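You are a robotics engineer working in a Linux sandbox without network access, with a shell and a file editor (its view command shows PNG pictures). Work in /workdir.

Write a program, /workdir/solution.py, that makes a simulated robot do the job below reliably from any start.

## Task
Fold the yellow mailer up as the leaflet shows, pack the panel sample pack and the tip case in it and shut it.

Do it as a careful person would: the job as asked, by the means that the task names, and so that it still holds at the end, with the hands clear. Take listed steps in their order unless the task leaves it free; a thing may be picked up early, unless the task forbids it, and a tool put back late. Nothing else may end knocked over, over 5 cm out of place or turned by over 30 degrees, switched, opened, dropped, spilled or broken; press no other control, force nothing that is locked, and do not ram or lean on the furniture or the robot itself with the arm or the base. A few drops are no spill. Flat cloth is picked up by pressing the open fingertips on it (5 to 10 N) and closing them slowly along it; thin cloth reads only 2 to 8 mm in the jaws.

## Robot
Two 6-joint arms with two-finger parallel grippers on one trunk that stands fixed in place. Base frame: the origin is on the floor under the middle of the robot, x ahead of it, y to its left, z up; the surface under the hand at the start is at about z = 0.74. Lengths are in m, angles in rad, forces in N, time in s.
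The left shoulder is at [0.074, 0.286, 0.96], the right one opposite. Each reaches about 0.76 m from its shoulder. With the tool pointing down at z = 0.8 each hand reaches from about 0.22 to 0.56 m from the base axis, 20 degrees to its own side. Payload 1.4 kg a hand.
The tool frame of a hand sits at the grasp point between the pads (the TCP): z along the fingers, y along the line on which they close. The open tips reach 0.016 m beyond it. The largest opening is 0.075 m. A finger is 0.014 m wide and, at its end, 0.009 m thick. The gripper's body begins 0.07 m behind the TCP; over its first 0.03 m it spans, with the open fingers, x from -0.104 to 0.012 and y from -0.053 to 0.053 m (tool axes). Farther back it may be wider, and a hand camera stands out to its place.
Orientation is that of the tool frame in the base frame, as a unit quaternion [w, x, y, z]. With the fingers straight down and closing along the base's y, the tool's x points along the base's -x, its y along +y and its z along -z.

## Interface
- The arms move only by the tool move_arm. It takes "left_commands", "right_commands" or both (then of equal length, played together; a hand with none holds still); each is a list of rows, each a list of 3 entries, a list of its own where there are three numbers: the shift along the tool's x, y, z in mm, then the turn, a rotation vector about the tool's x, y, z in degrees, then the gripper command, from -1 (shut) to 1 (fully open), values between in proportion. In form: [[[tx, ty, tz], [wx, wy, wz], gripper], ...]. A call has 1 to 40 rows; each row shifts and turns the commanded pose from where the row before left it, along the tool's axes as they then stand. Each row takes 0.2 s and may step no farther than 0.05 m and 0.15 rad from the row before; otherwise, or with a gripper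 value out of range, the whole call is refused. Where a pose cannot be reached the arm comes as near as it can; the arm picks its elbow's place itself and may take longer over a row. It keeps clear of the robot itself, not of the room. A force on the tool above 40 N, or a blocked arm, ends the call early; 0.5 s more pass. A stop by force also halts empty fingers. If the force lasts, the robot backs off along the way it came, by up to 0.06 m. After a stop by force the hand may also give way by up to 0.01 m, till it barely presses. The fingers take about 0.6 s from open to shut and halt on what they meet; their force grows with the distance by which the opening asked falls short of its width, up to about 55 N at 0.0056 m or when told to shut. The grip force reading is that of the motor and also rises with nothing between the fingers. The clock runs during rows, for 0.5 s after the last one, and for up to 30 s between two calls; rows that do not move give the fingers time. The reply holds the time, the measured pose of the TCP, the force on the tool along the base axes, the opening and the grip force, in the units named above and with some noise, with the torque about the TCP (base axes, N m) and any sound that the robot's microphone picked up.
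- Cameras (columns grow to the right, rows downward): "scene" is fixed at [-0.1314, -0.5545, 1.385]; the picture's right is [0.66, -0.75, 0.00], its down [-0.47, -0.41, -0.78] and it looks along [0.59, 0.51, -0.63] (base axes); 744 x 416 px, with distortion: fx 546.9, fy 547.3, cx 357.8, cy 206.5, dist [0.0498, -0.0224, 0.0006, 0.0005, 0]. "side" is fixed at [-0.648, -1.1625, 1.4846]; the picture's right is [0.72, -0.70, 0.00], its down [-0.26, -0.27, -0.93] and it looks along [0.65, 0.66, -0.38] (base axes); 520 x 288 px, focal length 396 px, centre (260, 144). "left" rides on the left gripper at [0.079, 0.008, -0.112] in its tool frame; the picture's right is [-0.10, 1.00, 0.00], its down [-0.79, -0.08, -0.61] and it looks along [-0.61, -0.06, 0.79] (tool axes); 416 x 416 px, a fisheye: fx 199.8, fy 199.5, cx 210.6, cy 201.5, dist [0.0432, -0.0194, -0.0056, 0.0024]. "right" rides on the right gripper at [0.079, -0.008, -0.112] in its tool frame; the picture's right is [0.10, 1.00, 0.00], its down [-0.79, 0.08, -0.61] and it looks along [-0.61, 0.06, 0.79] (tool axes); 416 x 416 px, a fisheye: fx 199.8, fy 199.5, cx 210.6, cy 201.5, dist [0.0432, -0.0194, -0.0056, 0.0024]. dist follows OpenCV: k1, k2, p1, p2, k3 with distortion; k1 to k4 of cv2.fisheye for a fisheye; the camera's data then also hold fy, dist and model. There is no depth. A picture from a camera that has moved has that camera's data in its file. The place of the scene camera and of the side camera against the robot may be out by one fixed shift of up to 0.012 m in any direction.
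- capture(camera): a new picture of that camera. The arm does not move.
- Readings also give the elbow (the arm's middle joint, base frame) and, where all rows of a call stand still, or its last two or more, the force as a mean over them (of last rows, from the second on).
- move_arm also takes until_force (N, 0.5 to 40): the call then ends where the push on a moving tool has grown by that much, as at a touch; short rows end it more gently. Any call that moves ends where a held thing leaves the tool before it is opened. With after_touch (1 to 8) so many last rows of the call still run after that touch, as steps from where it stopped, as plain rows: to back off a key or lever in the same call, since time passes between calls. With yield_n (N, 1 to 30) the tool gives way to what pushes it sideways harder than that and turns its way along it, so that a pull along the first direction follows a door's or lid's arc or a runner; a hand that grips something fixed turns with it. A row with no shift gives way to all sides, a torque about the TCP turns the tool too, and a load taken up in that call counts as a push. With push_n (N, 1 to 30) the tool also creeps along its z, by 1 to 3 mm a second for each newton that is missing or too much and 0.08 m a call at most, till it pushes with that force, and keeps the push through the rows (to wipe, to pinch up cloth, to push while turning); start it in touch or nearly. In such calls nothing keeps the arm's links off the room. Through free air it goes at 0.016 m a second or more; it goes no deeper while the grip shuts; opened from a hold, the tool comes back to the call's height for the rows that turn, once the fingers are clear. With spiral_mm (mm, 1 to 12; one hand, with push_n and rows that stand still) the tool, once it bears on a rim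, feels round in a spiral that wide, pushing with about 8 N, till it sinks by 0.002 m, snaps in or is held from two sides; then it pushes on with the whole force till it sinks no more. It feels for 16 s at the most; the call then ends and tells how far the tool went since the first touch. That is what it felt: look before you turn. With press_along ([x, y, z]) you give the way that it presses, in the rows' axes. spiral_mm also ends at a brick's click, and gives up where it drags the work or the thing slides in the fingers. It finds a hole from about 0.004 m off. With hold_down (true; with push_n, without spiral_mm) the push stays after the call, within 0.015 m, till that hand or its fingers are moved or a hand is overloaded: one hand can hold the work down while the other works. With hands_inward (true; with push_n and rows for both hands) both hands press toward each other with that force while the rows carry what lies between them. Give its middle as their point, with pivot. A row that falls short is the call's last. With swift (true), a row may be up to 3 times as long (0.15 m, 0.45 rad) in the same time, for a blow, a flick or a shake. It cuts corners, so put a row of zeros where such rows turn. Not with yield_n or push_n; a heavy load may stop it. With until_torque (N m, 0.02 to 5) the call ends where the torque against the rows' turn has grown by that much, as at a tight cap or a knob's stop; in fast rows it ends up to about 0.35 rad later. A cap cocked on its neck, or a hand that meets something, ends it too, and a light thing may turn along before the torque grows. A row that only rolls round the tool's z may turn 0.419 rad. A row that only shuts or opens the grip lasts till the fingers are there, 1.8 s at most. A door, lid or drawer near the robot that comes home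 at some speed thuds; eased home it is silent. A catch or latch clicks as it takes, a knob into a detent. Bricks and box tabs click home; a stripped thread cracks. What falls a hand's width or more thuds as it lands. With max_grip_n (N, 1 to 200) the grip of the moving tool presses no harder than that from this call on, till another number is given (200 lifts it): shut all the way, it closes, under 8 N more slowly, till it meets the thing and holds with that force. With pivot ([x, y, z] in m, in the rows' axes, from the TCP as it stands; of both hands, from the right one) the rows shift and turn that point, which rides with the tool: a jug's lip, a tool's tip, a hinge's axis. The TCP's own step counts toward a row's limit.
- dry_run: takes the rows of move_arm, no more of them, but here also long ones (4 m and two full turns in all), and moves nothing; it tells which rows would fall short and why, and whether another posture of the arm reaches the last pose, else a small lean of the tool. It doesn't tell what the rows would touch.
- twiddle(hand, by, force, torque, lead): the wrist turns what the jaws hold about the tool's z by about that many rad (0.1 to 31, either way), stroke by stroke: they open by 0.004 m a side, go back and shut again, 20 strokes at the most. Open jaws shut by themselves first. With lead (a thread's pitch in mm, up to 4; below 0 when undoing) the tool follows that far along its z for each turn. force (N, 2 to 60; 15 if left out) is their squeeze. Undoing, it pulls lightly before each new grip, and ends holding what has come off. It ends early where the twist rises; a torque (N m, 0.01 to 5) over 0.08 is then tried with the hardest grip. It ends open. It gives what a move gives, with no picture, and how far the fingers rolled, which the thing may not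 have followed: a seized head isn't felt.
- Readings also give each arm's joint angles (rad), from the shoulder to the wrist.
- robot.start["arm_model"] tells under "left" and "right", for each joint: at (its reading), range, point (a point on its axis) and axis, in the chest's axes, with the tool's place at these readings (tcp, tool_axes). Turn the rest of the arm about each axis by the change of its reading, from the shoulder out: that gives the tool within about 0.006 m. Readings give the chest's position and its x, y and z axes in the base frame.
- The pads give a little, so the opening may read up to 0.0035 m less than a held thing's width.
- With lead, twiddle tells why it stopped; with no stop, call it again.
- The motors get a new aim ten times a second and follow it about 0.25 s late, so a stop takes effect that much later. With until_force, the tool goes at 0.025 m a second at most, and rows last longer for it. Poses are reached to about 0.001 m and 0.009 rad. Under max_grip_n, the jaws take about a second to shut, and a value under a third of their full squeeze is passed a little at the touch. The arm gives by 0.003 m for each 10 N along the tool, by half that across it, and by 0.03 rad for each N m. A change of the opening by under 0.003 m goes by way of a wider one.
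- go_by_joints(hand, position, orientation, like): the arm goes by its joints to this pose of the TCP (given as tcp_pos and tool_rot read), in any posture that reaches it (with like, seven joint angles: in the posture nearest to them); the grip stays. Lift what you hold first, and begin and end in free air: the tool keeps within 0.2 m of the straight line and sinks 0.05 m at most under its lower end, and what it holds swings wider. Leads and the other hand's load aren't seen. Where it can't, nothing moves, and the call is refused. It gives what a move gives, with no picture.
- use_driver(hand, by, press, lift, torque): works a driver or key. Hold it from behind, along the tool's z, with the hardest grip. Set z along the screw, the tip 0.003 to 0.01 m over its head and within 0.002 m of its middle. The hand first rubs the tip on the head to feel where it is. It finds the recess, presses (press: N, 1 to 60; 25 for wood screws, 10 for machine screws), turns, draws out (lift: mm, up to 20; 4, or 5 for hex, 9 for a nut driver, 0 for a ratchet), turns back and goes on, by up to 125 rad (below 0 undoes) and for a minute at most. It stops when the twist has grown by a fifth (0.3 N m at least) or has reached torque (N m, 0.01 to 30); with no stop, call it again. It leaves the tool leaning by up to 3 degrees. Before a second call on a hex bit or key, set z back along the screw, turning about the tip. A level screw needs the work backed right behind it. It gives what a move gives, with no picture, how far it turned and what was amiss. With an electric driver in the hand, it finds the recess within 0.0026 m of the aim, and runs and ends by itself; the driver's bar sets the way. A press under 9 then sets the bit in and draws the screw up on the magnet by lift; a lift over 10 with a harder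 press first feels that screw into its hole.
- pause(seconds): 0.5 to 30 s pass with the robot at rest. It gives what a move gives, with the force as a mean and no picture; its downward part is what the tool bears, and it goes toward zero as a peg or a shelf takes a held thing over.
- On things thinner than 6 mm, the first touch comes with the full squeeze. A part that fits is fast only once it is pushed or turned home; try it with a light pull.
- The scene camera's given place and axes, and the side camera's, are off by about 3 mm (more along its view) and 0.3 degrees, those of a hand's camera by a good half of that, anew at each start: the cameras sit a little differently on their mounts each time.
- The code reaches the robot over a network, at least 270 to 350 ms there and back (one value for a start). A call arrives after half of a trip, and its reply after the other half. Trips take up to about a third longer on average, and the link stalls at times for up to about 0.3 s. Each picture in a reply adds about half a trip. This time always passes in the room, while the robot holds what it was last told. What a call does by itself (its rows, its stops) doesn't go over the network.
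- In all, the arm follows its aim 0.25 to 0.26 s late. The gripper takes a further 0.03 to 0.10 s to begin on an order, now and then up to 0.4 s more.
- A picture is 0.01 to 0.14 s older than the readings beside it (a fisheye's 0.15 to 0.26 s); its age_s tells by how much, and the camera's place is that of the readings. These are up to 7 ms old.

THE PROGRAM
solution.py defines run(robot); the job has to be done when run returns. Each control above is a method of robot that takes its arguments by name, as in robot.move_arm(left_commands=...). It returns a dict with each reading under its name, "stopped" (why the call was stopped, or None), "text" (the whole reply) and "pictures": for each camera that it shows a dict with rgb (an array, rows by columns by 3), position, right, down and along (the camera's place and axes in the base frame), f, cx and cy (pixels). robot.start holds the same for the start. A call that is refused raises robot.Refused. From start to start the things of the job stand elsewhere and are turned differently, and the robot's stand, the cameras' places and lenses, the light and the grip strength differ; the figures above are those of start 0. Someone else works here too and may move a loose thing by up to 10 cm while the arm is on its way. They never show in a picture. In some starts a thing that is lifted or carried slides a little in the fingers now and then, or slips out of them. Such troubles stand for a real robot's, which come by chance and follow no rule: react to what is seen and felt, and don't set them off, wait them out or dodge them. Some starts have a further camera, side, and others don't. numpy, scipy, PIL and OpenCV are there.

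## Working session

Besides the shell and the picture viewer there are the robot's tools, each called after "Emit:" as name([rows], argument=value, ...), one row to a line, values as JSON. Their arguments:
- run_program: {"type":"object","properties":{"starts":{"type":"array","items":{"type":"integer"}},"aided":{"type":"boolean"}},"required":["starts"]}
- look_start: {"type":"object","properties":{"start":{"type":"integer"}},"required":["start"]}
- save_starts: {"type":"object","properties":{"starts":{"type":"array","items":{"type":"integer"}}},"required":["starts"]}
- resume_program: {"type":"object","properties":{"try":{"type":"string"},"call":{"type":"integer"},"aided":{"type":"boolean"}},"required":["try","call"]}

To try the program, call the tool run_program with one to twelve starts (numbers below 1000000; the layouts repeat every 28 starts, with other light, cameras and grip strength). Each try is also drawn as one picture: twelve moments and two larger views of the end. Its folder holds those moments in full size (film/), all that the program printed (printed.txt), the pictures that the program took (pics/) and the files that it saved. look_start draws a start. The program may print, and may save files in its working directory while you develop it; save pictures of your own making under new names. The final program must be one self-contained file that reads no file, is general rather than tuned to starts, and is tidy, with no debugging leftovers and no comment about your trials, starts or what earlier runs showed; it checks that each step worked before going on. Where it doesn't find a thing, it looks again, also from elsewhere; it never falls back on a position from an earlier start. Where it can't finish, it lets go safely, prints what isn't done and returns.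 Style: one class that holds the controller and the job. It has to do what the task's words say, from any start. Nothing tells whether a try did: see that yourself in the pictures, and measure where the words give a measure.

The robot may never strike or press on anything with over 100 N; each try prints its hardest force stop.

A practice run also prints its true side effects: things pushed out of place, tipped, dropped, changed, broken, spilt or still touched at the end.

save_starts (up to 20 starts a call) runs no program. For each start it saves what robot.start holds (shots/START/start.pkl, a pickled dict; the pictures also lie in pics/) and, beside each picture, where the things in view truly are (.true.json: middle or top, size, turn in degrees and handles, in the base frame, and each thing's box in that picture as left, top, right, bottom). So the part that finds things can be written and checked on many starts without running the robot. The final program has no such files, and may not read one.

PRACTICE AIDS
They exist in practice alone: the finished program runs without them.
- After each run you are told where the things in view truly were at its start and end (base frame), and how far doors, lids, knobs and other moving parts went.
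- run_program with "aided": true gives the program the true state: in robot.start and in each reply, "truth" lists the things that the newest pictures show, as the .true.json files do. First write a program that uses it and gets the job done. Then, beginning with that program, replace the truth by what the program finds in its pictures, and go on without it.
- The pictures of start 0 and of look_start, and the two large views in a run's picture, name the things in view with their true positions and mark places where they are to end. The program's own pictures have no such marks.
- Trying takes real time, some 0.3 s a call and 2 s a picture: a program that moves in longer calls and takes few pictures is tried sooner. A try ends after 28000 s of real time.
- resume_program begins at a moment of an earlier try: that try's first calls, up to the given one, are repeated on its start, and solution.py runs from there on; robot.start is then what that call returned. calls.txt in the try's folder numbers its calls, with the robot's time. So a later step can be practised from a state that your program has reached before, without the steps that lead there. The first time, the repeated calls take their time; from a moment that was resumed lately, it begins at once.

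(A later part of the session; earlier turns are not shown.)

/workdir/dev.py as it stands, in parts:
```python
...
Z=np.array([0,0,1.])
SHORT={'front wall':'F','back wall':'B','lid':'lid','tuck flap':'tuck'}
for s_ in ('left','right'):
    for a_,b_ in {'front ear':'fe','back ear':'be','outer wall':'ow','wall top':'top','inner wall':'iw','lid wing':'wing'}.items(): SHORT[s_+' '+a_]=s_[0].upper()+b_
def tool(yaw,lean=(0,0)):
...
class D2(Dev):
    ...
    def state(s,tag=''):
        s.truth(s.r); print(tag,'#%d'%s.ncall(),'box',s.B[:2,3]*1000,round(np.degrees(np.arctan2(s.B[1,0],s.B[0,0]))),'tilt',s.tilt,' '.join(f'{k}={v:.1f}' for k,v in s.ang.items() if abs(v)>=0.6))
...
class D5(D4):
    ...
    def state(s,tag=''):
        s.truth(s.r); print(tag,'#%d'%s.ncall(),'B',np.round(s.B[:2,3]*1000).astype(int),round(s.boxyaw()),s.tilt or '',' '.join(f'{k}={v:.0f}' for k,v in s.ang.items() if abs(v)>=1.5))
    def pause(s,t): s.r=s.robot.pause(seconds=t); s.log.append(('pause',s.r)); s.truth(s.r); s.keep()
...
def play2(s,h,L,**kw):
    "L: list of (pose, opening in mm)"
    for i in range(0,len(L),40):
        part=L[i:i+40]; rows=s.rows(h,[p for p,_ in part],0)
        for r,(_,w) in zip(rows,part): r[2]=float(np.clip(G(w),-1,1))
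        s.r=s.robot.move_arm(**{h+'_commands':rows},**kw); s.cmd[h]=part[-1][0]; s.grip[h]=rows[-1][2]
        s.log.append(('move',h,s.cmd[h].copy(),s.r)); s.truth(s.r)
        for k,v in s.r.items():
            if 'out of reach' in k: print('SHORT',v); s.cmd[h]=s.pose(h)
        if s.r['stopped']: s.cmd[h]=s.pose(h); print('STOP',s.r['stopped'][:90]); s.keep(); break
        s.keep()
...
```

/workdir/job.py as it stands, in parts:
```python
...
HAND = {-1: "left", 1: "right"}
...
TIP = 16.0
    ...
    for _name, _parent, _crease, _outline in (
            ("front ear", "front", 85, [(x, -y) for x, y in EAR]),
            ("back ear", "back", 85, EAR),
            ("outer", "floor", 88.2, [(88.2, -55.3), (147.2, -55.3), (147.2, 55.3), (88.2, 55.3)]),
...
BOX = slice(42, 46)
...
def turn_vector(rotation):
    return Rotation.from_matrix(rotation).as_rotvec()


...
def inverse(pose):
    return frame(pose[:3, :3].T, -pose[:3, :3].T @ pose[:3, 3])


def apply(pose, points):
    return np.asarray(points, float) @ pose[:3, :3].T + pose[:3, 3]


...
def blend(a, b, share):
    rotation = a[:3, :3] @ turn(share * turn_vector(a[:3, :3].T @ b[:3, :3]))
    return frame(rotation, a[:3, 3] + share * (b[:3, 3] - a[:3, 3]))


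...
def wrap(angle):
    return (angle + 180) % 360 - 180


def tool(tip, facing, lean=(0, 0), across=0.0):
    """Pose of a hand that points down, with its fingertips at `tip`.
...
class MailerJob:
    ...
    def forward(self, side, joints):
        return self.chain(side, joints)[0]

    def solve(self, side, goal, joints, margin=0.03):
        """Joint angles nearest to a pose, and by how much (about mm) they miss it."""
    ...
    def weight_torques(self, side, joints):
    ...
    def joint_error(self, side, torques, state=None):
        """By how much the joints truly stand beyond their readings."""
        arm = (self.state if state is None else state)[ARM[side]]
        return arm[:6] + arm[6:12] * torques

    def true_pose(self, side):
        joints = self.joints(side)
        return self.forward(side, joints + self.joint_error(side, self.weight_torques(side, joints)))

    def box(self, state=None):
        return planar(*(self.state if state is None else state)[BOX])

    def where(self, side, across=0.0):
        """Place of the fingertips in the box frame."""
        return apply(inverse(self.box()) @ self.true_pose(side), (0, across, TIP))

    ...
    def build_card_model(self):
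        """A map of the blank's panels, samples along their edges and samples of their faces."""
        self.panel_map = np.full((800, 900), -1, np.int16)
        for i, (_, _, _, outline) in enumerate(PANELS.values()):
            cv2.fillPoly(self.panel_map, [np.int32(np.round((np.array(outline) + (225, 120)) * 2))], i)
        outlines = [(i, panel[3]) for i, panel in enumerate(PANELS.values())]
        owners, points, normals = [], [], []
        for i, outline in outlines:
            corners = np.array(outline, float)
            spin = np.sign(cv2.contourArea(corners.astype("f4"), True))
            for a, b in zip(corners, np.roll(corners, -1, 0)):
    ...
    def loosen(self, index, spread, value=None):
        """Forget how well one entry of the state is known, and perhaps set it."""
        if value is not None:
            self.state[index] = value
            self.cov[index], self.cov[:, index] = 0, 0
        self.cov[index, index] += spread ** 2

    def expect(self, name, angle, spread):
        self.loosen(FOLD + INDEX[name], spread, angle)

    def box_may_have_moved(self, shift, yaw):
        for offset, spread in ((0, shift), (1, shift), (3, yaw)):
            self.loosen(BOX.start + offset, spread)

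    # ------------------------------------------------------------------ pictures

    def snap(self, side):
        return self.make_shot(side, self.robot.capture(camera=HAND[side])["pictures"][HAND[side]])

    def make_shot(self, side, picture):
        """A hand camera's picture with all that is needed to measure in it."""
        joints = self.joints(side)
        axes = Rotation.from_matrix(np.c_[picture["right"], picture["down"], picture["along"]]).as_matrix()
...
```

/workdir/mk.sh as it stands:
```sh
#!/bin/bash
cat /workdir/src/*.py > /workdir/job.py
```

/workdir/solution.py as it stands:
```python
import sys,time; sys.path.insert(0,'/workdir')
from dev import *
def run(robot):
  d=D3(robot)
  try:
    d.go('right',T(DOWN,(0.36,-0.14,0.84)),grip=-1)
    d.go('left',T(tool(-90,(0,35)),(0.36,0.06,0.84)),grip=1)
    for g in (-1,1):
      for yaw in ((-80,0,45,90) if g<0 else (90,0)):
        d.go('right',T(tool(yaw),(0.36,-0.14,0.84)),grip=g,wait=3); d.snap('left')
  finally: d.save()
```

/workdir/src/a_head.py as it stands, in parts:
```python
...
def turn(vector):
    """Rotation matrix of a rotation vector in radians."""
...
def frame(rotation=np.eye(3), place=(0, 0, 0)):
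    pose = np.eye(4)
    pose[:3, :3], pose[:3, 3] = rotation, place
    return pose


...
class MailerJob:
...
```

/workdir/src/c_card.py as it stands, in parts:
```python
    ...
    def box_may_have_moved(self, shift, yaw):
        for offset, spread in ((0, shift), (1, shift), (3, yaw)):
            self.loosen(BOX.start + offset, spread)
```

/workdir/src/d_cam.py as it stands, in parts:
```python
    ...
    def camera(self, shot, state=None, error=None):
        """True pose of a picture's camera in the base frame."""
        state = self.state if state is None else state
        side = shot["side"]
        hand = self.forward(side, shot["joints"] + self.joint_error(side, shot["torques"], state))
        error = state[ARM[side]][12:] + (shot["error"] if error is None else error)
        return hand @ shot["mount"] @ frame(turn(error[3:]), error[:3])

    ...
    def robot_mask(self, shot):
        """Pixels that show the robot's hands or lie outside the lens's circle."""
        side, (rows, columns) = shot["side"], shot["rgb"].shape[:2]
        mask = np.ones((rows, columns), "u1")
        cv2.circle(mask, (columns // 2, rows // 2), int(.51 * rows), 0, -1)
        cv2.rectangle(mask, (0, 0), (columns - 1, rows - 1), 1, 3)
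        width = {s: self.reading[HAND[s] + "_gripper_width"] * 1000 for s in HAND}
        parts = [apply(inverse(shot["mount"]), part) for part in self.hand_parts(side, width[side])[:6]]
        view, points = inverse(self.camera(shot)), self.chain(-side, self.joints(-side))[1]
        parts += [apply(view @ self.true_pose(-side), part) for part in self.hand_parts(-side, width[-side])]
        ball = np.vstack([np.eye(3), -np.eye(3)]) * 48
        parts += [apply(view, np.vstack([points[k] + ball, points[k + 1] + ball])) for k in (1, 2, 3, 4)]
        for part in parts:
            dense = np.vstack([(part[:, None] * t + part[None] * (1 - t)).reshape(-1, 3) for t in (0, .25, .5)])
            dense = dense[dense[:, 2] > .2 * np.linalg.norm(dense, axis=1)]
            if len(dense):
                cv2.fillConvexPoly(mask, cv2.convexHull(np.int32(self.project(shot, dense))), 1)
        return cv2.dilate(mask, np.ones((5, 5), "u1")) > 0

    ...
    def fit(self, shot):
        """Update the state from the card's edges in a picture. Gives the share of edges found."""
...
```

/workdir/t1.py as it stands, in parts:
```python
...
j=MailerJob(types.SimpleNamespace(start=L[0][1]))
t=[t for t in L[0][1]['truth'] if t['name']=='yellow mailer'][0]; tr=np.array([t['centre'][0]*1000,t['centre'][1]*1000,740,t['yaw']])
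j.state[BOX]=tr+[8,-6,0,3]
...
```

View /workdir/v/a.png

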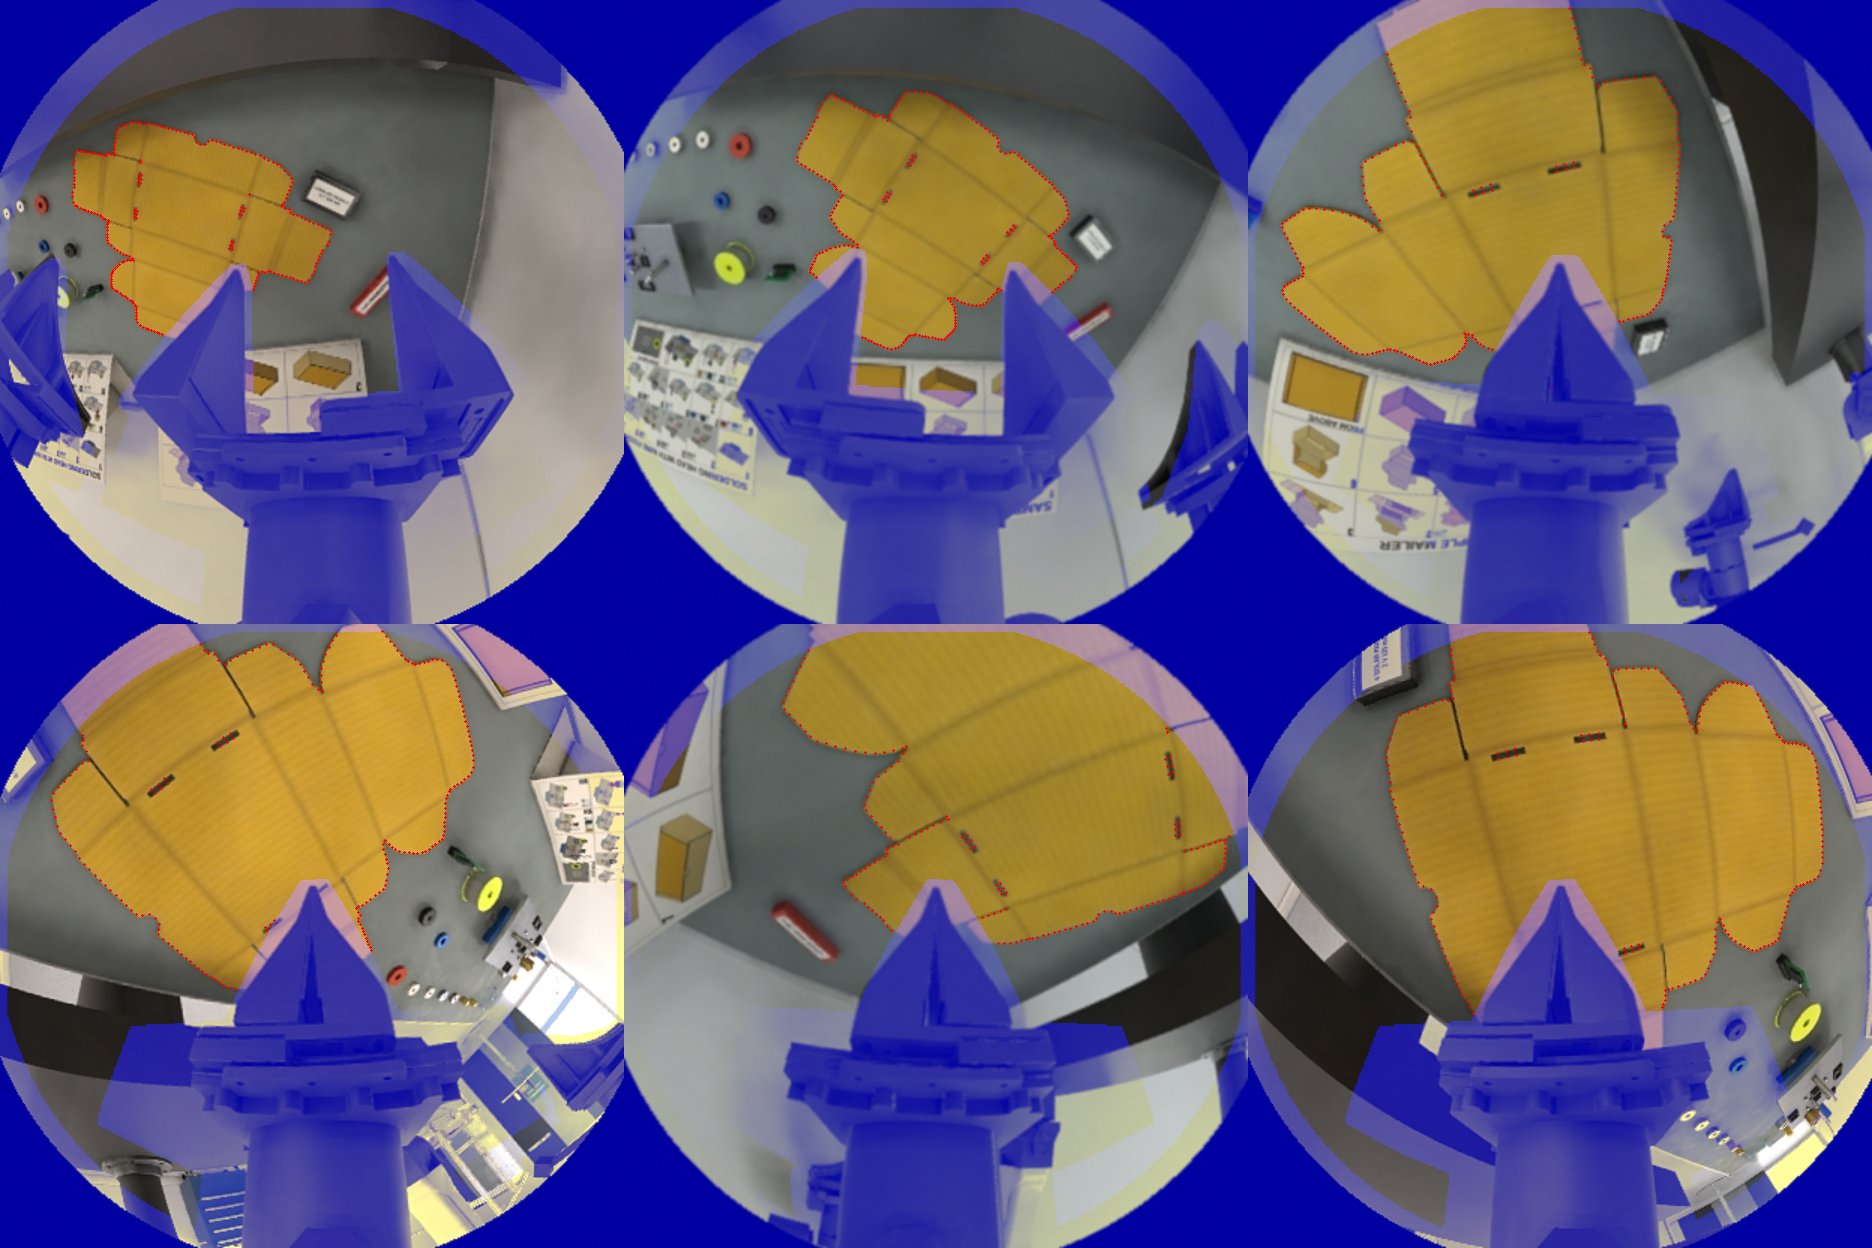

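```bash
cd /workdir
sed -i 's/int(.51 \* rows)/int(.54 * rows)/' src/d_cam.py; sed -n 1,14p runs/011_start6/solution.py; head -c 900 runs/011_start6/printed.txt; grep -l push_n runs/*/solution.py; grep -l hold_down runs/*/solution.py
```

```text
import sys; sys.path.insert(0,'/workdir')
from dev import *
def run(robot):
  d=D4(robot,'006',5); h='right'; y0=-d.boxyaw()
  try:
    RL=tool(y0-60,(-25,10))
    d.path('left',[(tool(y0-30),(-20,0,20)),(RL,(-70,0,20)),(RL,(-70,0,6))]); d.path('left',[(RL,(-70,0,-14))],step=0.004); d.rep('left')
    R=tool(90,(10,0)); pt=(0,-0.02,0.016); g=0.04/0.075*2-1; 
    d.path(h,[(R,(216,0,30))],pt,step=0.03,grip=g)
    d.path(h,[(R,(216,0,8))],pt); d.go(h,d.at(h,R,(216,0,-6),pt),step=0.002,until_force=3); z0=d.where(h,pt)[2]; d.rep(h,'down',pt); d.cmd[h]=d.pose(h)
    d.path(h,[(R,(198,0,z0))],pt,step=0.003); d.rep(h,'in',pt); d.snap(h)
    def arc(a,r): a=np.radians(a); return (88+r*np.cos(a),0,z0+r*np.sin(a))
    for a,r in ((5,110),(10,110),(20,108),(30,105),(40,100),(45,85),(45,60)):
        d.path(h,[(R,arc(a,r))],pt,step=0.004); d.rep(h,f'arc {a}',pt)
 l tip [-68.3  -1.6  -0.6] F [-3.5  4.  22.1] w 0.0 #7 box [323. -22.] -117 tilt 0 
STOP stopped in row 7 (right hand): the force on the tool changed by as muc
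down r tip [216.5   0.6   0.4] F [0.3 1.  9.4] w 0.0397 #10 box [323. -22.] -117 tilt 0 
in r tip [214.2  -0.3  -0.4] F [ 7.4  5.2 21.6] w 0.0406 #11 box [323. -22.] -117 tilt 0 
arc 5 r tip [198.2  -0.8   7. ] F [-1.9  2.  -1.9] w 0.0401 #13 box [323. -22.] -117 tilt 0 
arc 10 r tip [195.9   0.6  17.1] F [-0.1 -0.2 -2.6] w 0.0401 #14 box [323. -22.] -117 tilt 0 
arc 20 r tip [189.    0.8  35.1] F [ 0.4  0.2 -2.4] w 0.0401 #15 box [323. -22.] -117 tilt 0 
arc 30 r tip [178.9   1.   49.8] F [-1.3  0.5 -2.6] w 0.0401 #16 box [323. -22.] -117 tilt 0 
arc 40 r tip [164.3   0.1  61.5] F [ 1.5 -0.7 -1.1] w 0.0401 #17 box [323. -22.] -117 tilt 0 
arc 45 r tip [147.5  -0.9  58.8] F [ 3.7 -0.7  0.8] w 0.0401 #18 box [323. -22.] -117 tilt 0
```

```bash
cd /workdir; cat > src/e_move.py <<'E'

    # ------------------------------------------------------------------ moving

    def at(self, tip, facing, lean=(0, 0), across=0.0):
        """A hand's pose in the base frame, from its pose at the box."""
        return self.box() @ tool(tip, facing, lean, across)

    def posture(self, side, goal, margin=0.03):
        """Joint angles for a pose, tried from the present ones and from each side of the wrist's roll."""
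        now, offset = self.joints(side), goal[:3, 3] - self.arms[side]["points"][0]
        best = self.solve(side, goal, now, margin)
        for roll in (0, -1.6, 1.6):
            if best[1] > 1:
                seed = np.array([np.arctan2(offset[1], offset[0]), .9, 1.4, 1, 1.57, roll])
                best = min(best, self.solve(side, goal, seed, margin), key=lambda found: found[1])
        return best

    def aim(self, side, goal):
        """The pose to command so that the hand truly comes to the goal."""
        joints = self.posture(side, goal, -.05)[0]
        read = joints - self.joint_error(side, self.weight_torques(side, joints))
        return self.forward(side, read) @ inverse(self.forward(side, joints)) @ goal

    def rebase(self, side):
        """Take the measured pose for the commanded one; right only while the hand is free."""
        self.command[side] = self.forward(side, self.joints(side))

    def play(self, paths, **options):
        """Run lists of (commanded pose, opening), one a hand. Gives why it stopped early, or None."""
        length = max(len(path) for path in paths.values())
        paths = {side: path + path[-1:] * (length - len(path)) for side, path in paths.items()}
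        for first in range(0, length, 40):
            rows = {}
            for side, path in paths.items():
                rows[HAND[side] + "_commands"] = []
                for pose, self.opening[side] in path[first:first + 40]:
                    step, self.command[side] = inverse(self.command[side]) @ pose, pose
                    rows[HAND[side] + "_commands"].append([
                        step[:3, 3].tolist(), np.degrees(turn_vector(step[:3, :3])).tolist(),
                        float(np.clip(self.opening[side] / 37.5 - 1, -1, 1))])
            self.reading = self.robot.move_arm(**rows, **options)
            trouble = self.reading["stopped"] or next((k for k in self.reading if "out of reach" in k), None)
            if trouble:
                for side in paths:
                    self.rebase(side)
                return trouble
        return None

    def line(self, side, goals, step=10.0, opening=None):
        """Rows through the goals in straight lines. A goal may come with an opening of its own."""
        path, pose, width = [], self.command[side], self.opening[side] if opening is None else opening
        for goal in goals:
            goal, wanted = goal if isinstance(goal, tuple) else (goal, width)
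            target = self.aim(side, goal)
            change = inverse(pose) @ target
            count = max(1, int(np.ceil(max(np.linalg.norm(change[:3, 3]) / step,
                                           np.linalg.norm(turn_vector(change[:3, :3])) / .11))))
            path += [(blend(pose, target, k / count), width + (wanted - width) * k / count) for k in range(1, count + 1)]
            pose, width = target, wanted
        return path

    def move(self, side, *goals, step=10.0, opening=None, **options):
        return self.play({side: self.line(side, goals, step, opening)}, **options)

    def sweep(self, side, goals, opening=None):
        """Rows through the goals by the joints, for long moves in free air."""
        path, joints = [], self.joints(side)
        self.rebase(side)
        for goal in goals:
            target, start = self.posture(side, self.aim(side, goal))[0], joints
            for count in range(1, 80):
                poses = [self.forward(side, start + (target - start) * k / count) for k in range(count + 1)]
                steps = [inverse(a) @ b for a, b in zip(poses, poses[1:])]
                if all(np.linalg.norm(s[:3, 3]) < 36 and np.trace(s[:3, :3]) > 1 + 2 * np.cos(.13) for s in steps):
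                    break
            path += [(pose, self.opening[side] if opening is None else opening) for pose in poses[1:] + poses[-1:]]
            joints = target
        return path

    def travel(self, side, *goals, opening=None):
        return self.play({side: self.sweep(side, goals, opening)})

    def settle(self, side, goal, tolerance=1.0):
        """In free air, correct what the soft joints have left over."""
        for _ in range(3):
            self.rebase(side)
            if np.linalg.norm(apply(self.true_pose(side), (0, 0, TIP)) - apply(goal, (0, 0, TIP))) < tolerance:
                break
            self.move(side, goal)
        self.rebase(side)

    def wait(self, seconds):
        self.reading = self.robot.pause(seconds=seconds)
E
./mk.sh
cat > hx.py <<'E'
"dev harness"
import sys,pickle,glob,copy,types,os
sys.path.insert(0,'/workdir')
from job import *
np.set_printoptions(suppress=True,precision=1,linewidth=200)
NAME={'front wall':'front','back wall':'back','lid':'lid','tuck flap':'tuck'}
for s_,e_ in (('left','-'),('right','+')):
    for a_,b_ in {'front ear':'front ear','back ear':'back ear','outer wall':'outer','wall top':'top','inner wall':'inner','lid wing':'wing'}.items(): NAME[s_+' '+a_]=b_+e_
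SH=lambda n:n.replace('front ear','fe').replace('back ear','be').replace('front','F').replace('back','B').replace('outer','o').replace('inner','i').replace('top','t').replace('wing','w')
class Spy:
    def __init__(s,robot,n0=0):
        s.robot=robot; s.start=robot.start; s.Refused=robot.Refused; s.n=n0; s.ang={}; s.things={}; s.fresh=set(); s.see(robot.start)
    def see(s,r):
        if 'truth' not in r: return
        s.fresh=set()
        for t in r['truth']:
            s.things[t['name']]=t
            if 'now' in t and t['name'][14:] in NAME: s.ang[NAME[t['name'][14:]]]=t['now']; s.fresh.add(NAME[t['name'][14:]])
    def __getattr__(s,k):
        f=getattr(s.robot,k)
        def g(**kw):
            r=f(**kw); s.n+=1; s.see(r)
            if k!='dry_run':
                if r.get('stopped') and 'until_force' not in kw: print('  STOP#%d'%s.n,r['stopped'][:110])
                for a,b in r.items():
                    if 'out of reach' in a: print('  SHORT#%d'%s.n,a[:5],str(b)[-110:])
                    if 'sound' in a or 'heard' in a: print('  #%d'%s.n,a,str(b)[:70])
            return r
        return g
class Dev(MailerJob):
    def __init__(s,robot,run=None,mark=None):
        s.shots=[]; s.marks={}
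        if run is None: super().__init__(Spy(robot)); return
        s.marks=pickle.load(open(glob.glob(f'/workdir/runs/{run}*/marks.pkl')[0],'rb')); m=copy.deepcopy(s.marks[mark])
        s.__dict__.update(m['d']); s.robot=Spy(robot,m['n']); s.robot.ang={**m['ang'],**s.robot.ang}; s.robot.things={**m['things'],**s.robot.things}
        if 't' in robot.start: s.reading=robot.start
        s.build_card_model()
    def core(s): return {k:v for k,v in s.__dict__.items() if k not in ('robot','shots','marks','panel_map')}
    def mark(s,name):
        d=s.core(); d['reading']={k:v for k,v in s.reading.items() if k!='pictures'}
        s.marks[name]=copy.deepcopy(dict(d=d,n=s.robot.n,ang=s.robot.ang,things=s.robot.things)); print(f'== {name} call {s.robot.n} t {s.reading["t"]:.0f}'); s.save()
    def save(s): pickle.dump(s.marks,open('marks.pkl','wb')); pickle.dump(s.shots,open('shots.pkl','wb'))
    def make_shot(s,side,p):
        s.shots.append(dict(side=side,p=p,reading={k:v for k,v in s.reading.items() if k not in('pictures','truth')},state=s.state.copy(),cov=s.cov.copy(),ang=dict(s.robot.ang),fresh=set(s.robot.fresh),things=dict(s.robot.things),n=s.robot.n,arms=s.arms,mounts=copy.deepcopy(s.mounts)))
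        return super().make_shot(side,p)
    def truebox(s):
        t=s.robot.things['yellow mailer']; return np.array([t['centre'][0]*1000,t['centre'][1]*1000,740,t['yaw']])
    def cheat(s,shift=2.,ang=1.5):
        "predict from the truth"
        b=s.truebox()
        for i,sp in ((0,shift),(1,shift),(3,1.)): s.loosen(BOX.start+i,sp,b[i])
        for n,a in s.robot.ang.items(): s.expect(n,a,ang if abs(a)>1 else .3)
    def tell(s,tag='',side=None,across=0):
        o=f'{tag} #{s.robot.n}'
        if side:
            z=(inverse(s.box())@s.true_pose(side))[:3,2]
            o+=f" tip{s.where(side,across).round(0).astype(int)} ln{np.degrees(np.arctan2(-z[:2],-z[2])).round().astype(int)} F{(s.box()[:3,:3].T@np.array(s.reading[HAND[side]+'_ft_force'])).round().astype(int)}"
        if 'yellow mailer' in s.robot.things:
            b=s.truebox(); d=b-s.state[BOX]; d[3]=wrap(d[3]); d[:2]=s.box()[:2,:2].T@d[:2]; tl=s.robot.things['yellow mailer']['tilt']
            if np.abs(d[[0,1,3]]).max()>2.5 or tl: o+=f' dB{d[[0,1,3]].round().astype(int)} tilt{tl}'
            o+=' '+' '.join(f'{SH(k)}={v:.0f}' for k,v in s.robot.ang.items() if abs(v)>=1.5 and abs(v-getattr(s,'told',{}).get(k,0))>=1)
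            s.told=dict(s.robot.ang)
        print(o)
E
cat > solution.py <<'E'
import sys; sys.path.insert(0,'/workdir')
from hx import *
def run(robot):
  d=Dev(robot)
  try:
    d.cheat(10)
    S=[d.make_shot(s,robot.start['pictures'][HAND[s]]) for s in HAND]
    print([d.fit(s) for s in S])
    for a,b in ((tool((340,-220,1000),180,(-10,0)),tool((340,80,1000),180,(-10,0))),(tool((420,-220,1000),180,(-38,0)),tool((420,80,1000),180,(-38,0))),
                (tool((330,-250,930),-120,(-5,-25)),tool((340,80,900),120,(-15,25)))):
        d.play({1:d.sweep(1,[a]),-1:d.sweep(-1,[b])}); print([round(d.fit(d.snap(s)),2) for s in HAND],d.state[BOX]-d.truebox())
    d.travel(-1,tool((300,200,930),120)); d.mark('surveyed')
    for k,(op,pn,sh,ro) in enumerate(((75,2,(30,0),0),(75,2,(-30,0),-25),(75,6,(0,-30),25),(0,2,(0,30),-20))):
        d.travel(1,d.at((0,35,60),-45),opening=op); d.fit(d.snap(1)); g=d.at((0,35,5),-45); d.move(1,g); d.settle(1,g); d.tell('above',1)
        d.move(1,g,g,g,g,g,g,g,g,push_n=pn); d.tell('press',1)
        if k==0: print(d.reading['text'][-500:])
        d.move(1,d.at((sh[0],35+sh[1],5),-45+ro),step=5,push_n=pn); d.tell('dragged',1)
        d.rebase(1); p=d.where(1); d.move(1,d.at((p[0],p[1],60),-45)); d.snap(1); d.tell('up',1); d.cheat()
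  finally: d.save()
E
```

```text
(no output)
```

Emit:
run_program(starts=[9], aided=true)

```text
start 9: the program ran to its end; ended at 75 s after 48 calls; force stops 0; side effects: none; picture: runs/031_start9/film.png
truly, at the start (base frame, m): yellow mailer middle [0.316, -0.138, 0.741], turned -108.0 degrees; panel sample pack middle [0.489, 0.114, 0.749], turned -43.0 degrees; yellow mailer inside top [0.319, -0.139, 0.743], turned -108.0 degrees; tip case middle [0.663, -0.067, 0.748], turned 39.0 degrees; yellow mailer left front ear middle [0.271, -0.009, 0.741], turned to -0.0 degrees (shut 90.0, open 0.0); yellow mailer left inner wall middle [0.372, 0.037, 0.741], turned to 0.0 degrees (shut 90.0, open 0.0); yellow mailer left wall top middle [0.362, 0.006, 0.741], turned to 0.0 degrees (shut 90.0, open 0.0); yellow mailer left outer wall middle [0.352, -0.025, 0.741], turned to -0.0 degrees (shut 90.0, open 0.0); yellow mailer right outer wall middle [0.28, -0.25, 0.741], turned to -0.0 degrees (shut 90.0, open 0.0); yellow mailer front wall middle [0.236, -0.112, 0.741], turned to 0.0 degrees (shut 90.0, open 0.0); yellow mailer right front ear middle [0.204, -0.216, 0.741], turned to -0.0 degrees (shut 90.0, open 0.0); yellow mailer back wall middle [0.395, -0.163, 0.741], turned to -0.0 degrees (shut 90.0, open 0.0); yellow mailer right wall top middle [0.27, -0.281, 0.741], turned to 0.0 degrees (shut 90.0, open 0.0); yellow mailer right back ear middle [0.361, -0.266, 0.741], turned to 0.0 degrees (shut 90.0, open 0.0); yellow mailer right inner wall middle [0.26, -0.312, 0.741], turned to 0.0 degrees (shut 90.0, open 0.0); yellow mailer left back ear middle [0.427, -0.059, 0.741], turned to 0.0 degrees (shut 90.0, open 0.0)
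truly, at the end (base frame, m): yellow mailer middle [0.321, -0.136, 0.742], turned -109.0 degrees; panel sample pack middle [0.489, 0.114, 0.749], turned -43.0 degrees; yellow mailer inside top [0.325, -0.138, 0.743], turned -109.0 degrees; tip case middle [0.663, -0.067, 0.748], turned 39.0 degrees; yellow mailer back wall middle [0.4, -0.164, 0.741], turned to 0.0 degrees (shut 90.0, open 0.0); yellow mailer lid middle [0.478, -0.19, 0.742], turned to 0.0 degrees (shut 90.0, open 0.0); yellow mailer right back ear middle [0.364, -0.266, 0.742], turned to 0.1 degrees (shut 90.0, open 0.0); yellow mailer left back ear middle [0.434, -0.06, 0.742], turned to 0.0 degrees (shut 90.0, open 0.0); yellow mailer right outer wall middle [0.283, -0.248, 0.742], turned to 0.0 degrees (shut 90.0, open 0.0); yellow mailer left outer wall middle [0.359, -0.025, 0.742], turned to 0.0 degrees (shut 90.0, open 0.0); yellow mailer right lid wing middle [0.446, -0.283, 0.742], turned to 0.0 degrees (shut 90.0, open 0.0); yellow mailer left lid wing middle [0.51, -0.097, 0.742], turned to 0.0 degrees (shut 90.0, open 0.0); yellow mailer front wall middle [0.242, -0.11, 0.742], turned to 0.1 degrees (shut 90.0, open 0.0); yellow mailer right wall top middle [0.272, -0.279, 0.742], turned to -0.0 degrees (shut 90.0, open 0.0); yellow mailer left wall top middle [0.37, 0.006, 0.742], turned to -0.0 degrees (shut 90.0, open 0.0); yellow mailer tuck flap middle [0.552, -0.215, 0.742], turned to -0.0 degrees (shut 90.0, open 0.0)
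truly, parts that move: yellow mailer left front ear turns from 90 (shut) to 0 (open) degrees: -0 at the start, -0 to -0 on the way, -0 at the end; yellow mailer left inner wall turns from 90 (shut) to 0 (open) degrees: 0 at the start, 0 to 0 on the way, 0 at the end; yellow mailer left wall top turns from 90 (shut) to 0 (open) degrees: 0 at the start, 0 to 0 on the way, -0 at the end; yellow mailer left outer wall turns from 90 (shut) to 0 (open) degrees: -0 at the start, -0 to -0 on the way, 0 at the end; yellow mailer right outer wall turns from 90 (shut) to 0 (open) degrees: -0 at the start, -0 to -0 on the way, 0 at the end; yellow mailer front wall turns from 90 (shut) to 0 (open) degrees: 0 at the start, 0 to 0 on the way, 0 at the end; yellow mailer right front ear turns from 90 (shut) to 0 (open) degrees: -0 at the start, -0 to -0 on the way, -0 at the end; yellow mailer back wall turns from 90 (shut) to 0 (open) degrees: -0 at the start, -0 to -0 on the way, 0 at the end
[np.float64(0.9691629955947136), np.float64(0.9957264957264957)]
[np.float64(0.97), np.float64(1.0)] [-9.8 -0.3  0.7 -0.5]
[np.float64(1.0), np.float64(1.0)] [-10.2  -2.    0.4  -0.4]
[np.float64(0.83), np.float64(0.98)] [-9.7 -2.   0.5 -0.7]
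== surveyed call 10 t 15
above #16 tip[ 1 35  5] ln[0 0] F[-3  2  0] dB[-6 11  1] tilt0 
press #17 tip[ 1 34  1] ln[0 0] F[ 1 -1  2] dB[-6 11  1] tilt0 
79, -0.142, 0.7597]
right_tool_rot: [0.028, -0.201, 0.979, 0.013]
right_ft_force: [-1.1, -0.8, 2.1]
right_mean force: [-0.95, -0.3, 2.05]
right_wrist_torque: [0.02, 0.03, -0.02]
right_gripper_width: 0.075
right_grasp_force: 0.1
right_joint angles: [0.49, 0.62, 0.0, 1.944, 0.517, 1.564, 0.086]
right_elbow: [0.2099, -0.2189, 1.1751]
right joints allow a turn about the tool's z of: [1.92, -2.269]
chest position: [0.0006, 0.001, 0.9599]
chest axes: [[1.0, 0.0, 0.0], [0.0, 1.0, 0.0], [0.0, 0.0, 1.0]]
dragged #18 tip[11 37  4] ln[5 0] F[-6  2  7] dB[-4 11  1] tilt0 
up #20 tip[25 36 56] ln[-4  0] F[ 2  0 -2] dB[-2 12  1] tilt0 
above #26 tip[-1 35  5] ln[0 0] F[ 1 -1  1] dB[-3  7  1] tilt0 
press #27 tip[ 0 34  1] ln[0 0] F[0 0 4] dB[-3  7  1] tilt0 
dragged #28 tip[-17  25   2] ln[-3  2] F[ 6 -3  6] dB[-10   8   0] tilt0 
up #30 tip[-27  32  55] ln[ 2 -2] F[-4  3 -1] dB[-12   8   0] tilt0 
above #34 tip[ 1 35  5] ln[0 0] F[-2  2  0] dB[-3  4  1] tilt0 
press #35 tip[ 0 34  0] ln[0 0] F[0 0 8] dB[-3  4  1] tilt0 
dragged #36 tip[-16  32   3] ln[ 3 -6] F[-1  8 13] dB[-3  4  1] tilt0 
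up #38 tip[-2 13 57] ln[-3  6] F[ 3 -2  1] dB[-3  3  1] tilt0 
above #44 tip[ 2 35  4] ln[0 0] F[ 0  0 -2] dB[-3  3  1] tilt0 
press #45 tip[-1 36  1] ln[0 0] F[0 0 0] dB[-3  3  1] tilt0 
dragged #46 tip[-1 60  0] ln[0 1] F[ 2 -4  2] dB[-2  5  1] tilt0 
up #48 tip[ 0 64 55] ln[ 0 -1] F[-1  2 -1] dB[-2  5  1] tilt0
```

```bash
cd /workdir; cat > solution.py <<'E'
import sys; sys.path.insert(0,'/workdir')
from hx import *
def run(robot):
  d=Dev(robot,'031','surveyed')
  try:
    for f,l in ((-130,(0,-20)),(40,(15,0)),(-45,(10,-10))):
        d.travel(1,d.at((20,35,70),f,l)); d.fit(d.snap(1))
    print(d.state[BOX]-d.truebox())
    d.mark('cal')
    for k,(op,pn,sh,f) in enumerate(((1,3,-1,-90),(75,5,1,0),(10,1,-1,0))):
        d.travel(1,d.at((0,35,40),f),opening=op); g=d.at((0,35,5),f); d.move(1,g); d.settle(1,g)
        d.move(1,*[g]*8,push_n=pn); d.tell('press',1)
        for x in (30,60,90):
            d.move(1,d.at((x*sh,35,5),f),step=5,push_n=pn); d.tell('drag',1)
        d.rebase(1); p=d.where(1); d.move(1,d.at((p[0],p[1],60),f)); d.box_may_have_moved(20,5); s=d.snap(1); d.cheat(); d.fit(s); d.tell('up',1)
  finally: d.save()
E
```

```text
(no output)
```

Emit:
resume_program(try="031_start9", call=10, aided=true)

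```text
start 9: the program ran to its end; ended at 89 s after 36 calls; force stops 0; side effects: none; picture: runs/032_start9/film.png
truly, at the start (base frame, m): yellow mailer middle [0.316, -0.138, 0.741], turned -108.0 degrees; panel sample pack middle [0.489, 0.114, 0.749], turned -43.0 degrees; yellow mailer inside top [0.319, -0.139, 0.743], turned -108.0 degrees; tip case middle [0.663, -0.067, 0.748], turned 39.0 degrees; yellow mailer left front ear middle [0.271, -0.009, 0.741], turned to -0.0 degrees (shut 90.0, open 0.0); yellow mailer left inner wall middle [0.372, 0.037, 0.741], turned to 0.0 degrees (shut 90.0, open 0.0); yellow mailer left wall top middle [0.362, 0.006, 0.741], turned to 0.0 degrees (shut 90.0, open 0.0); yellow mailer left outer wall middle [0.352, -0.025, 0.741], turned to -0.0 degrees (shut 90.0, open 0.0); yellow mailer right outer wall middle [0.28, -0.25, 0.741], turned to -0.0 degrees (shut 90.0, open 0.0); yellow mailer front wall middle [0.236, -0.112, 0.741], turned to 0.0 degrees (shut 90.0, open 0.0); yellow mailer right front ear middle [0.204, -0.216, 0.741], turned to -0.0 degrees (shut 90.0, open 0.0); yellow mailer back wall middle [0.395, -0.163, 0.741], turned to -0.0 degrees (shut 90.0, open 0.0); yellow mailer right wall top middle [0.27, -0.281, 0.741], turned to 0.0 degrees (shut 90.0, open 0.0); yellow mailer right back ear middle [0.361, -0.266, 0.741], turned to 0.0 degrees (shut 90.0, open 0.0); yellow mailer right inner wall middle [0.26, -0.312, 0.741], turned to 0.0 degrees (shut 90.0, open 0.0); yellow mailer left back ear middle [0.427, -0.059, 0.741], turned to 0.0 degrees (shut 90.0, open 0.0)
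truly, at the end (base frame, m): yellow mailer middle [0.323, -0.107, 0.741], turned -108.0 degrees; panel sample pack middle [0.489, 0.114, 0.749], turned -43.0 degrees; yellow mailer inside top [0.327, -0.108, 0.743], turned -108.0 degrees; tip case middle [0.663, -0.067, 0.748], turned 39.0 degrees; yellow mailer left back ear middle [0.435, -0.029, 0.742], turned to 0.1 degrees (shut 90.0, open 0.0); yellow mailer left outer wall middle [0.36, 0.005, 0.742], turned to 0.0 degrees (shut 90.0, open 0.0); yellow mailer left wall top middle [0.37, 0.036, 0.742], turned to -0.0 degrees (shut 90.0, open 0.0); yellow mailer back wall middle [0.403, -0.133, 0.742], turned to 0.0 degrees (shut 90.0, open 0.0); yellow mailer left inner wall middle [0.38, 0.067, 0.742], turned to -0.0 degrees (shut 90.0, open 0.0); yellow mailer left front ear middle [0.279, 0.022, 0.742], turned to 0.0 degrees (shut 90.0, open 0.0); yellow mailer left lid wing middle [0.511, -0.065, 0.742], turned to 0.1 degrees (shut 90.0, open 0.0); yellow mailer front wall middle [0.244, -0.081, 0.742], turned to 0.1 degrees (shut 90.0, open 0.0); yellow mailer lid middle [0.48, -0.158, 0.742], turned to -0.0 degrees (shut 90.0, open 0.0); yellow mailer right back ear middle [0.367, -0.236, 0.742], turned to 0.1 degrees (shut 90.0, open 0.0); yellow mailer right outer wall middle [0.286, -0.219, 0.742], turned to 0.0 degrees (shut 90.0, open 0.0); yellow mailer right lid wing middle [0.45, -0.252, 0.742], turned to 0.1 degrees (shut 90.0, open 0.0)
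truly, parts that move: yellow mailer left front ear turns from 90 (shut) to 0 (open) degrees: -0 at the start, -0 to -0 on the way, -0 at the end; yellow mailer left inner wall turns from 90 (shut) to 0 (open) degrees: 0 at the start, 0 to 0 on the way, 0 at the end; yellow mailer left wall top turns from 90 (shut) to 0 (open) degrees: 0 at the start, 0 to 0 on the way, 0 at the end; yellow mailer left outer wall turns from 90 (shut) to 0 (open) degrees: -0 at the start, -0 to -0 on the way, 0 at the end; yellow mailer right outer wall turns from 90 (shut) to 0 (open) degrees: -0 at the start, -0 to -0 on the way, 0 at the end; yellow mailer front wall turns from 90 (shut) to 0 (open) degrees: 0 at the start, 0 to 0 on the way, -0 at the end; yellow mailer right front ear turns from 90 (shut) to 0 (open) degrees: -0 at the start, -0 to -0 on the way, -0 at the end; yellow mailer back wall turns from 90 (shut) to 0 (open) degrees: -0 at the start, -0 to -0 on the way, 0 at the end
[-14.4  -2.8   3.1  -1. ]
== cal call 16 t 31
press #22 tip[ 0 36  0] ln[0 0] F[ 1 -3  4] dB[-7 13  1] tilt0 
drag #23 tip[-20  34   1] ln[-2  0] F[3 0 6] dB[-12  12   1] tilt0 
drag #24 tip[-51  34   1] ln[-2  0] F[ 5 -3  4] dB[-23  10   1] tilt0 
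drag #25 tip[-78  33   2] ln[-3  0] F[ 5 -1  3] dB[-34   9   1] tilt0 
up #27 tip[-56  35  56] ln[ 2 -1] F[ 1 -1 -1] dB[-3  6  1] tilt0 
press #31 tip[ 0 35  0] ln[0 0] F[0 0 7] dB[-3  6  1] tilt0 
drag #32 tip[ 5 36  0] ln[5 0] F[-8 -3 11] dB[-3  6  1] tilt0 
drag #33 tip[38 39  1] ln[5 0] F[-6  1  6] dB[-1  7  1] tilt0 
drag #34 tip[67 39  1] ln[5 0] F[-6  1  8] dB[1 8 1] tilt0 
up #36 tip[78 36 59] ln[-5  0] F[ 3  0 -1] dB[-4  6  1] tilt0 
press #41 tip[-1 34  2] ln[0 0] F[2 0 1] dB[-4  6  1] tilt0 
drag #42 tip[-26  35   2] ln[-1  0] F[ 2 -2  1] dB[-6  6  1] tilt0 
drag #43 tip[-55  36   2] ln[-1 -1] F[ 5 -2  3] dB[-9  6  1] tilt0 
drag #44 tip[-83  35   2] ln[-1  0] F[ 6 -2  3] dB[-12   6   1] tilt0 
up #46 tip[-79  37  57] ln[1 0] F[ 0  0 -2] dB[-2  5  1] tilt0
```

```bash
cd /workdir
cat > t2.py <<'E'
from hx import *
from scipy.optimize import least_squares
np.set_printoptions(precision=1)
SH_=[s for r in sys.argv[1:] for s in pickle.load(open(glob.glob(f'runs/{r}*/shots.pkl')[0],'rb'))]
L=pickle.load(open('runs/007_start6/log.pkl','rb')); j=MailerJob(types.SimpleNamespace(start=L[0][1])); j.arms=SH_[0]['arms']; cov0=j.cov.copy()
D={1:[],-1:[]}
for S in SH_:
    j.reading=S['reading']; t=S['things']['yellow mailer']; side=S['side']; j.mounts=SH_[-1]['mounts']
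    j.state=S['state'].copy(); j.cov=cov0.copy()
    b=np.array([t['centre'][0]*1000,t['centre'][1]*1000,740,t['yaw']]); j.state[BOX]=b; j.state[:36]=0
    for i in range(4): j.cov[BOX.start+i,BOX.start+i]=1e-4
    s=j.make_shot(side,S['p']); f=j.fit(s); C=j.camera(s)@inverse(s['mount']); M=j.forward(side,s['joints'])
    D[side].append((s['joints'],s['torques'],C)); print(side,round(f,2),(s['joints']*57.3).round(),'dp',(C-M)[:3,3],'dR',np.degrees(turn_vector(C[:3,:3]@M[:3,:3].T)))
for side in D:
    sig=np.array(ARM_SPREAD)*2
    def res(y):
        R=[]
        for q,tq,C in D[side]:
            G=j.forward(side,q+y[:6]+y[6:12]*tq)@frame(turn(y[15:18]),y[12:15]); R.append(np.r_[(C-G)[:3,3],turn_vector(C[:3,:3]@G[:3,:3].T)/.005])
        return np.r_[np.ravel(R),y/sig]
    r=least_squares(res,np.zeros(18),x_scale=sig); print(side,r.x/np.array(ARM_SPREAD),np.sqrt((r.fun[:-18].reshape(-1,6)**2).mean(0)))
E
python t2.py 031 032
```

```text
-1 0.96 [44. 18. 90. 72. 90. 44.] dp [ 0.8  2.6 -2.8] dR [ 1.1 -0.1 -3.2]
1 0.99 [26.  7. 97. 76. 90. 26.] dp [-2.5 -7.5 -3.9] dR [-2.1  2.   3.8]
-1 0.98 [36. 20. 71. 80. 95. 39.] dp [-1.9  1.9 -1.5] dR [ 1.5 -0.1 -2.9]
1 0.99 [15.  4. 90. 73. 92. 18.] dp [-5.7 -3.6 -6.3] dR [-2.2  2.6  3.7]
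-1 0.99 [ 37.  10.  90.  47. 112.  35.] dp [-2.1  1.7 -2.3] dR [ 2.7  0.2 -2.3]
1 0.99 [ 15.  -6. 107.  38.  98.  15.] dp [ -4.   -4.3 -15.5] dR [-3.7  2.5  2.9]
-1 0.83 [ 34.   3. 118.  31.  78. -20.] dp [ 2.9 -0.7 -2.1] dR [ 1.6 -1.1 -2.6]
1 0.98 [  2.  -1. 113.  59.  65. -54.] dp [-2.4  1.  -4.7] dR [-0.9  1.7  3.2]
1 1.0 [ 28.  28. 107.  41.  89.   4.] dp [ 0.7 -9.7 -3.3] dR [-2.3  2.4  3.7]
1 1.0 [ 27.  28. 109.  42.  93.   3.] dp [ 1.5 -9.3 -2.2] dR [-2.   2.4  3.5]
1 1.0 [ 27.  29. 105.  42.  90.   3.] dp [  2.2 -10.6  -2.6] dR [-2.4  2.4  3.5]
1 0.99 [ 31.  29. 107.  38.  89.   9.] dp [  1.8 -11.6  -4.4] dR [-3.   2.2  3.5]
1 1.0 [ 28.  30. 103.  43.  90.   5.] dp [ 0.1 -8.7 -3.6] dR [-2.5  2.4  3.7]
1 1.0 [ 29.  33. 102.  48.  87.   7.] dp [ 1.7 -8.2 -1.7] dR [-2.   1.8  3.8]
1 1.0 [ 28.  30. 104.  43.  89.   6.] dp [-0.2 -8.2 -3.4] dR [-2.4  2.3  3.8]
1 1.0 [ 25.  33. 101.  42.  90.   3.] dp [ 0.4 -8.9 -3.1] dR [-2.2  2.5  3.6]
1 0.99 [ 25.   4. 137.  21. 102.  85.] dp [-0.4 -9.5 -9.7] dR [-3.8  3.4  3.5]
1 0.96 [ 28.   7. 134.  24.  80. -79.] dp [ 1.8 -8.6 -8.8] dR [-2.8  2.3  3.4]
1 1.0 [ 26.  11. 128.  23.  89.   2.] dp [ 0.3 -8.  -7.7] dR [-3.2  2.4  3.7]
1 0.99 [32. 35. 96. 43. 89. 55.] dp [ -0.9 -11.6  -6.9] dR [-2.9  2.4  4.4]
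1 1.0 [ 30.  22. 119.  40.  93. -39.] dp [ 2.1 -8.8 -2.4] dR [-2.3  2.8  3.8]
1 0.94 [ 42.  44.  81.  51.  89. -26.] dp [  2.1 -13.8  -5.4] dR [-3.   1.5  3.7]
1 [-0.6  3.3 -4.9  2.2  0.5 -1.9  0.  -1.1  1.6  0.2 -1.9  0.   0.   1.4  3.  -0.4 -1.  -0.3] [1.3 2.6 1.2 1.1 1.6 0.9]
-1 [ 0.7  0.6 -0.6  0.1  0.4 -1.1  0.   0.1  0.1  0.6  0.2  0.  -0.4  1.9  0.3 -1.2 -0.1 -0.1] [0.9 0.2 0.5 0.2 0.4 0.3]
```

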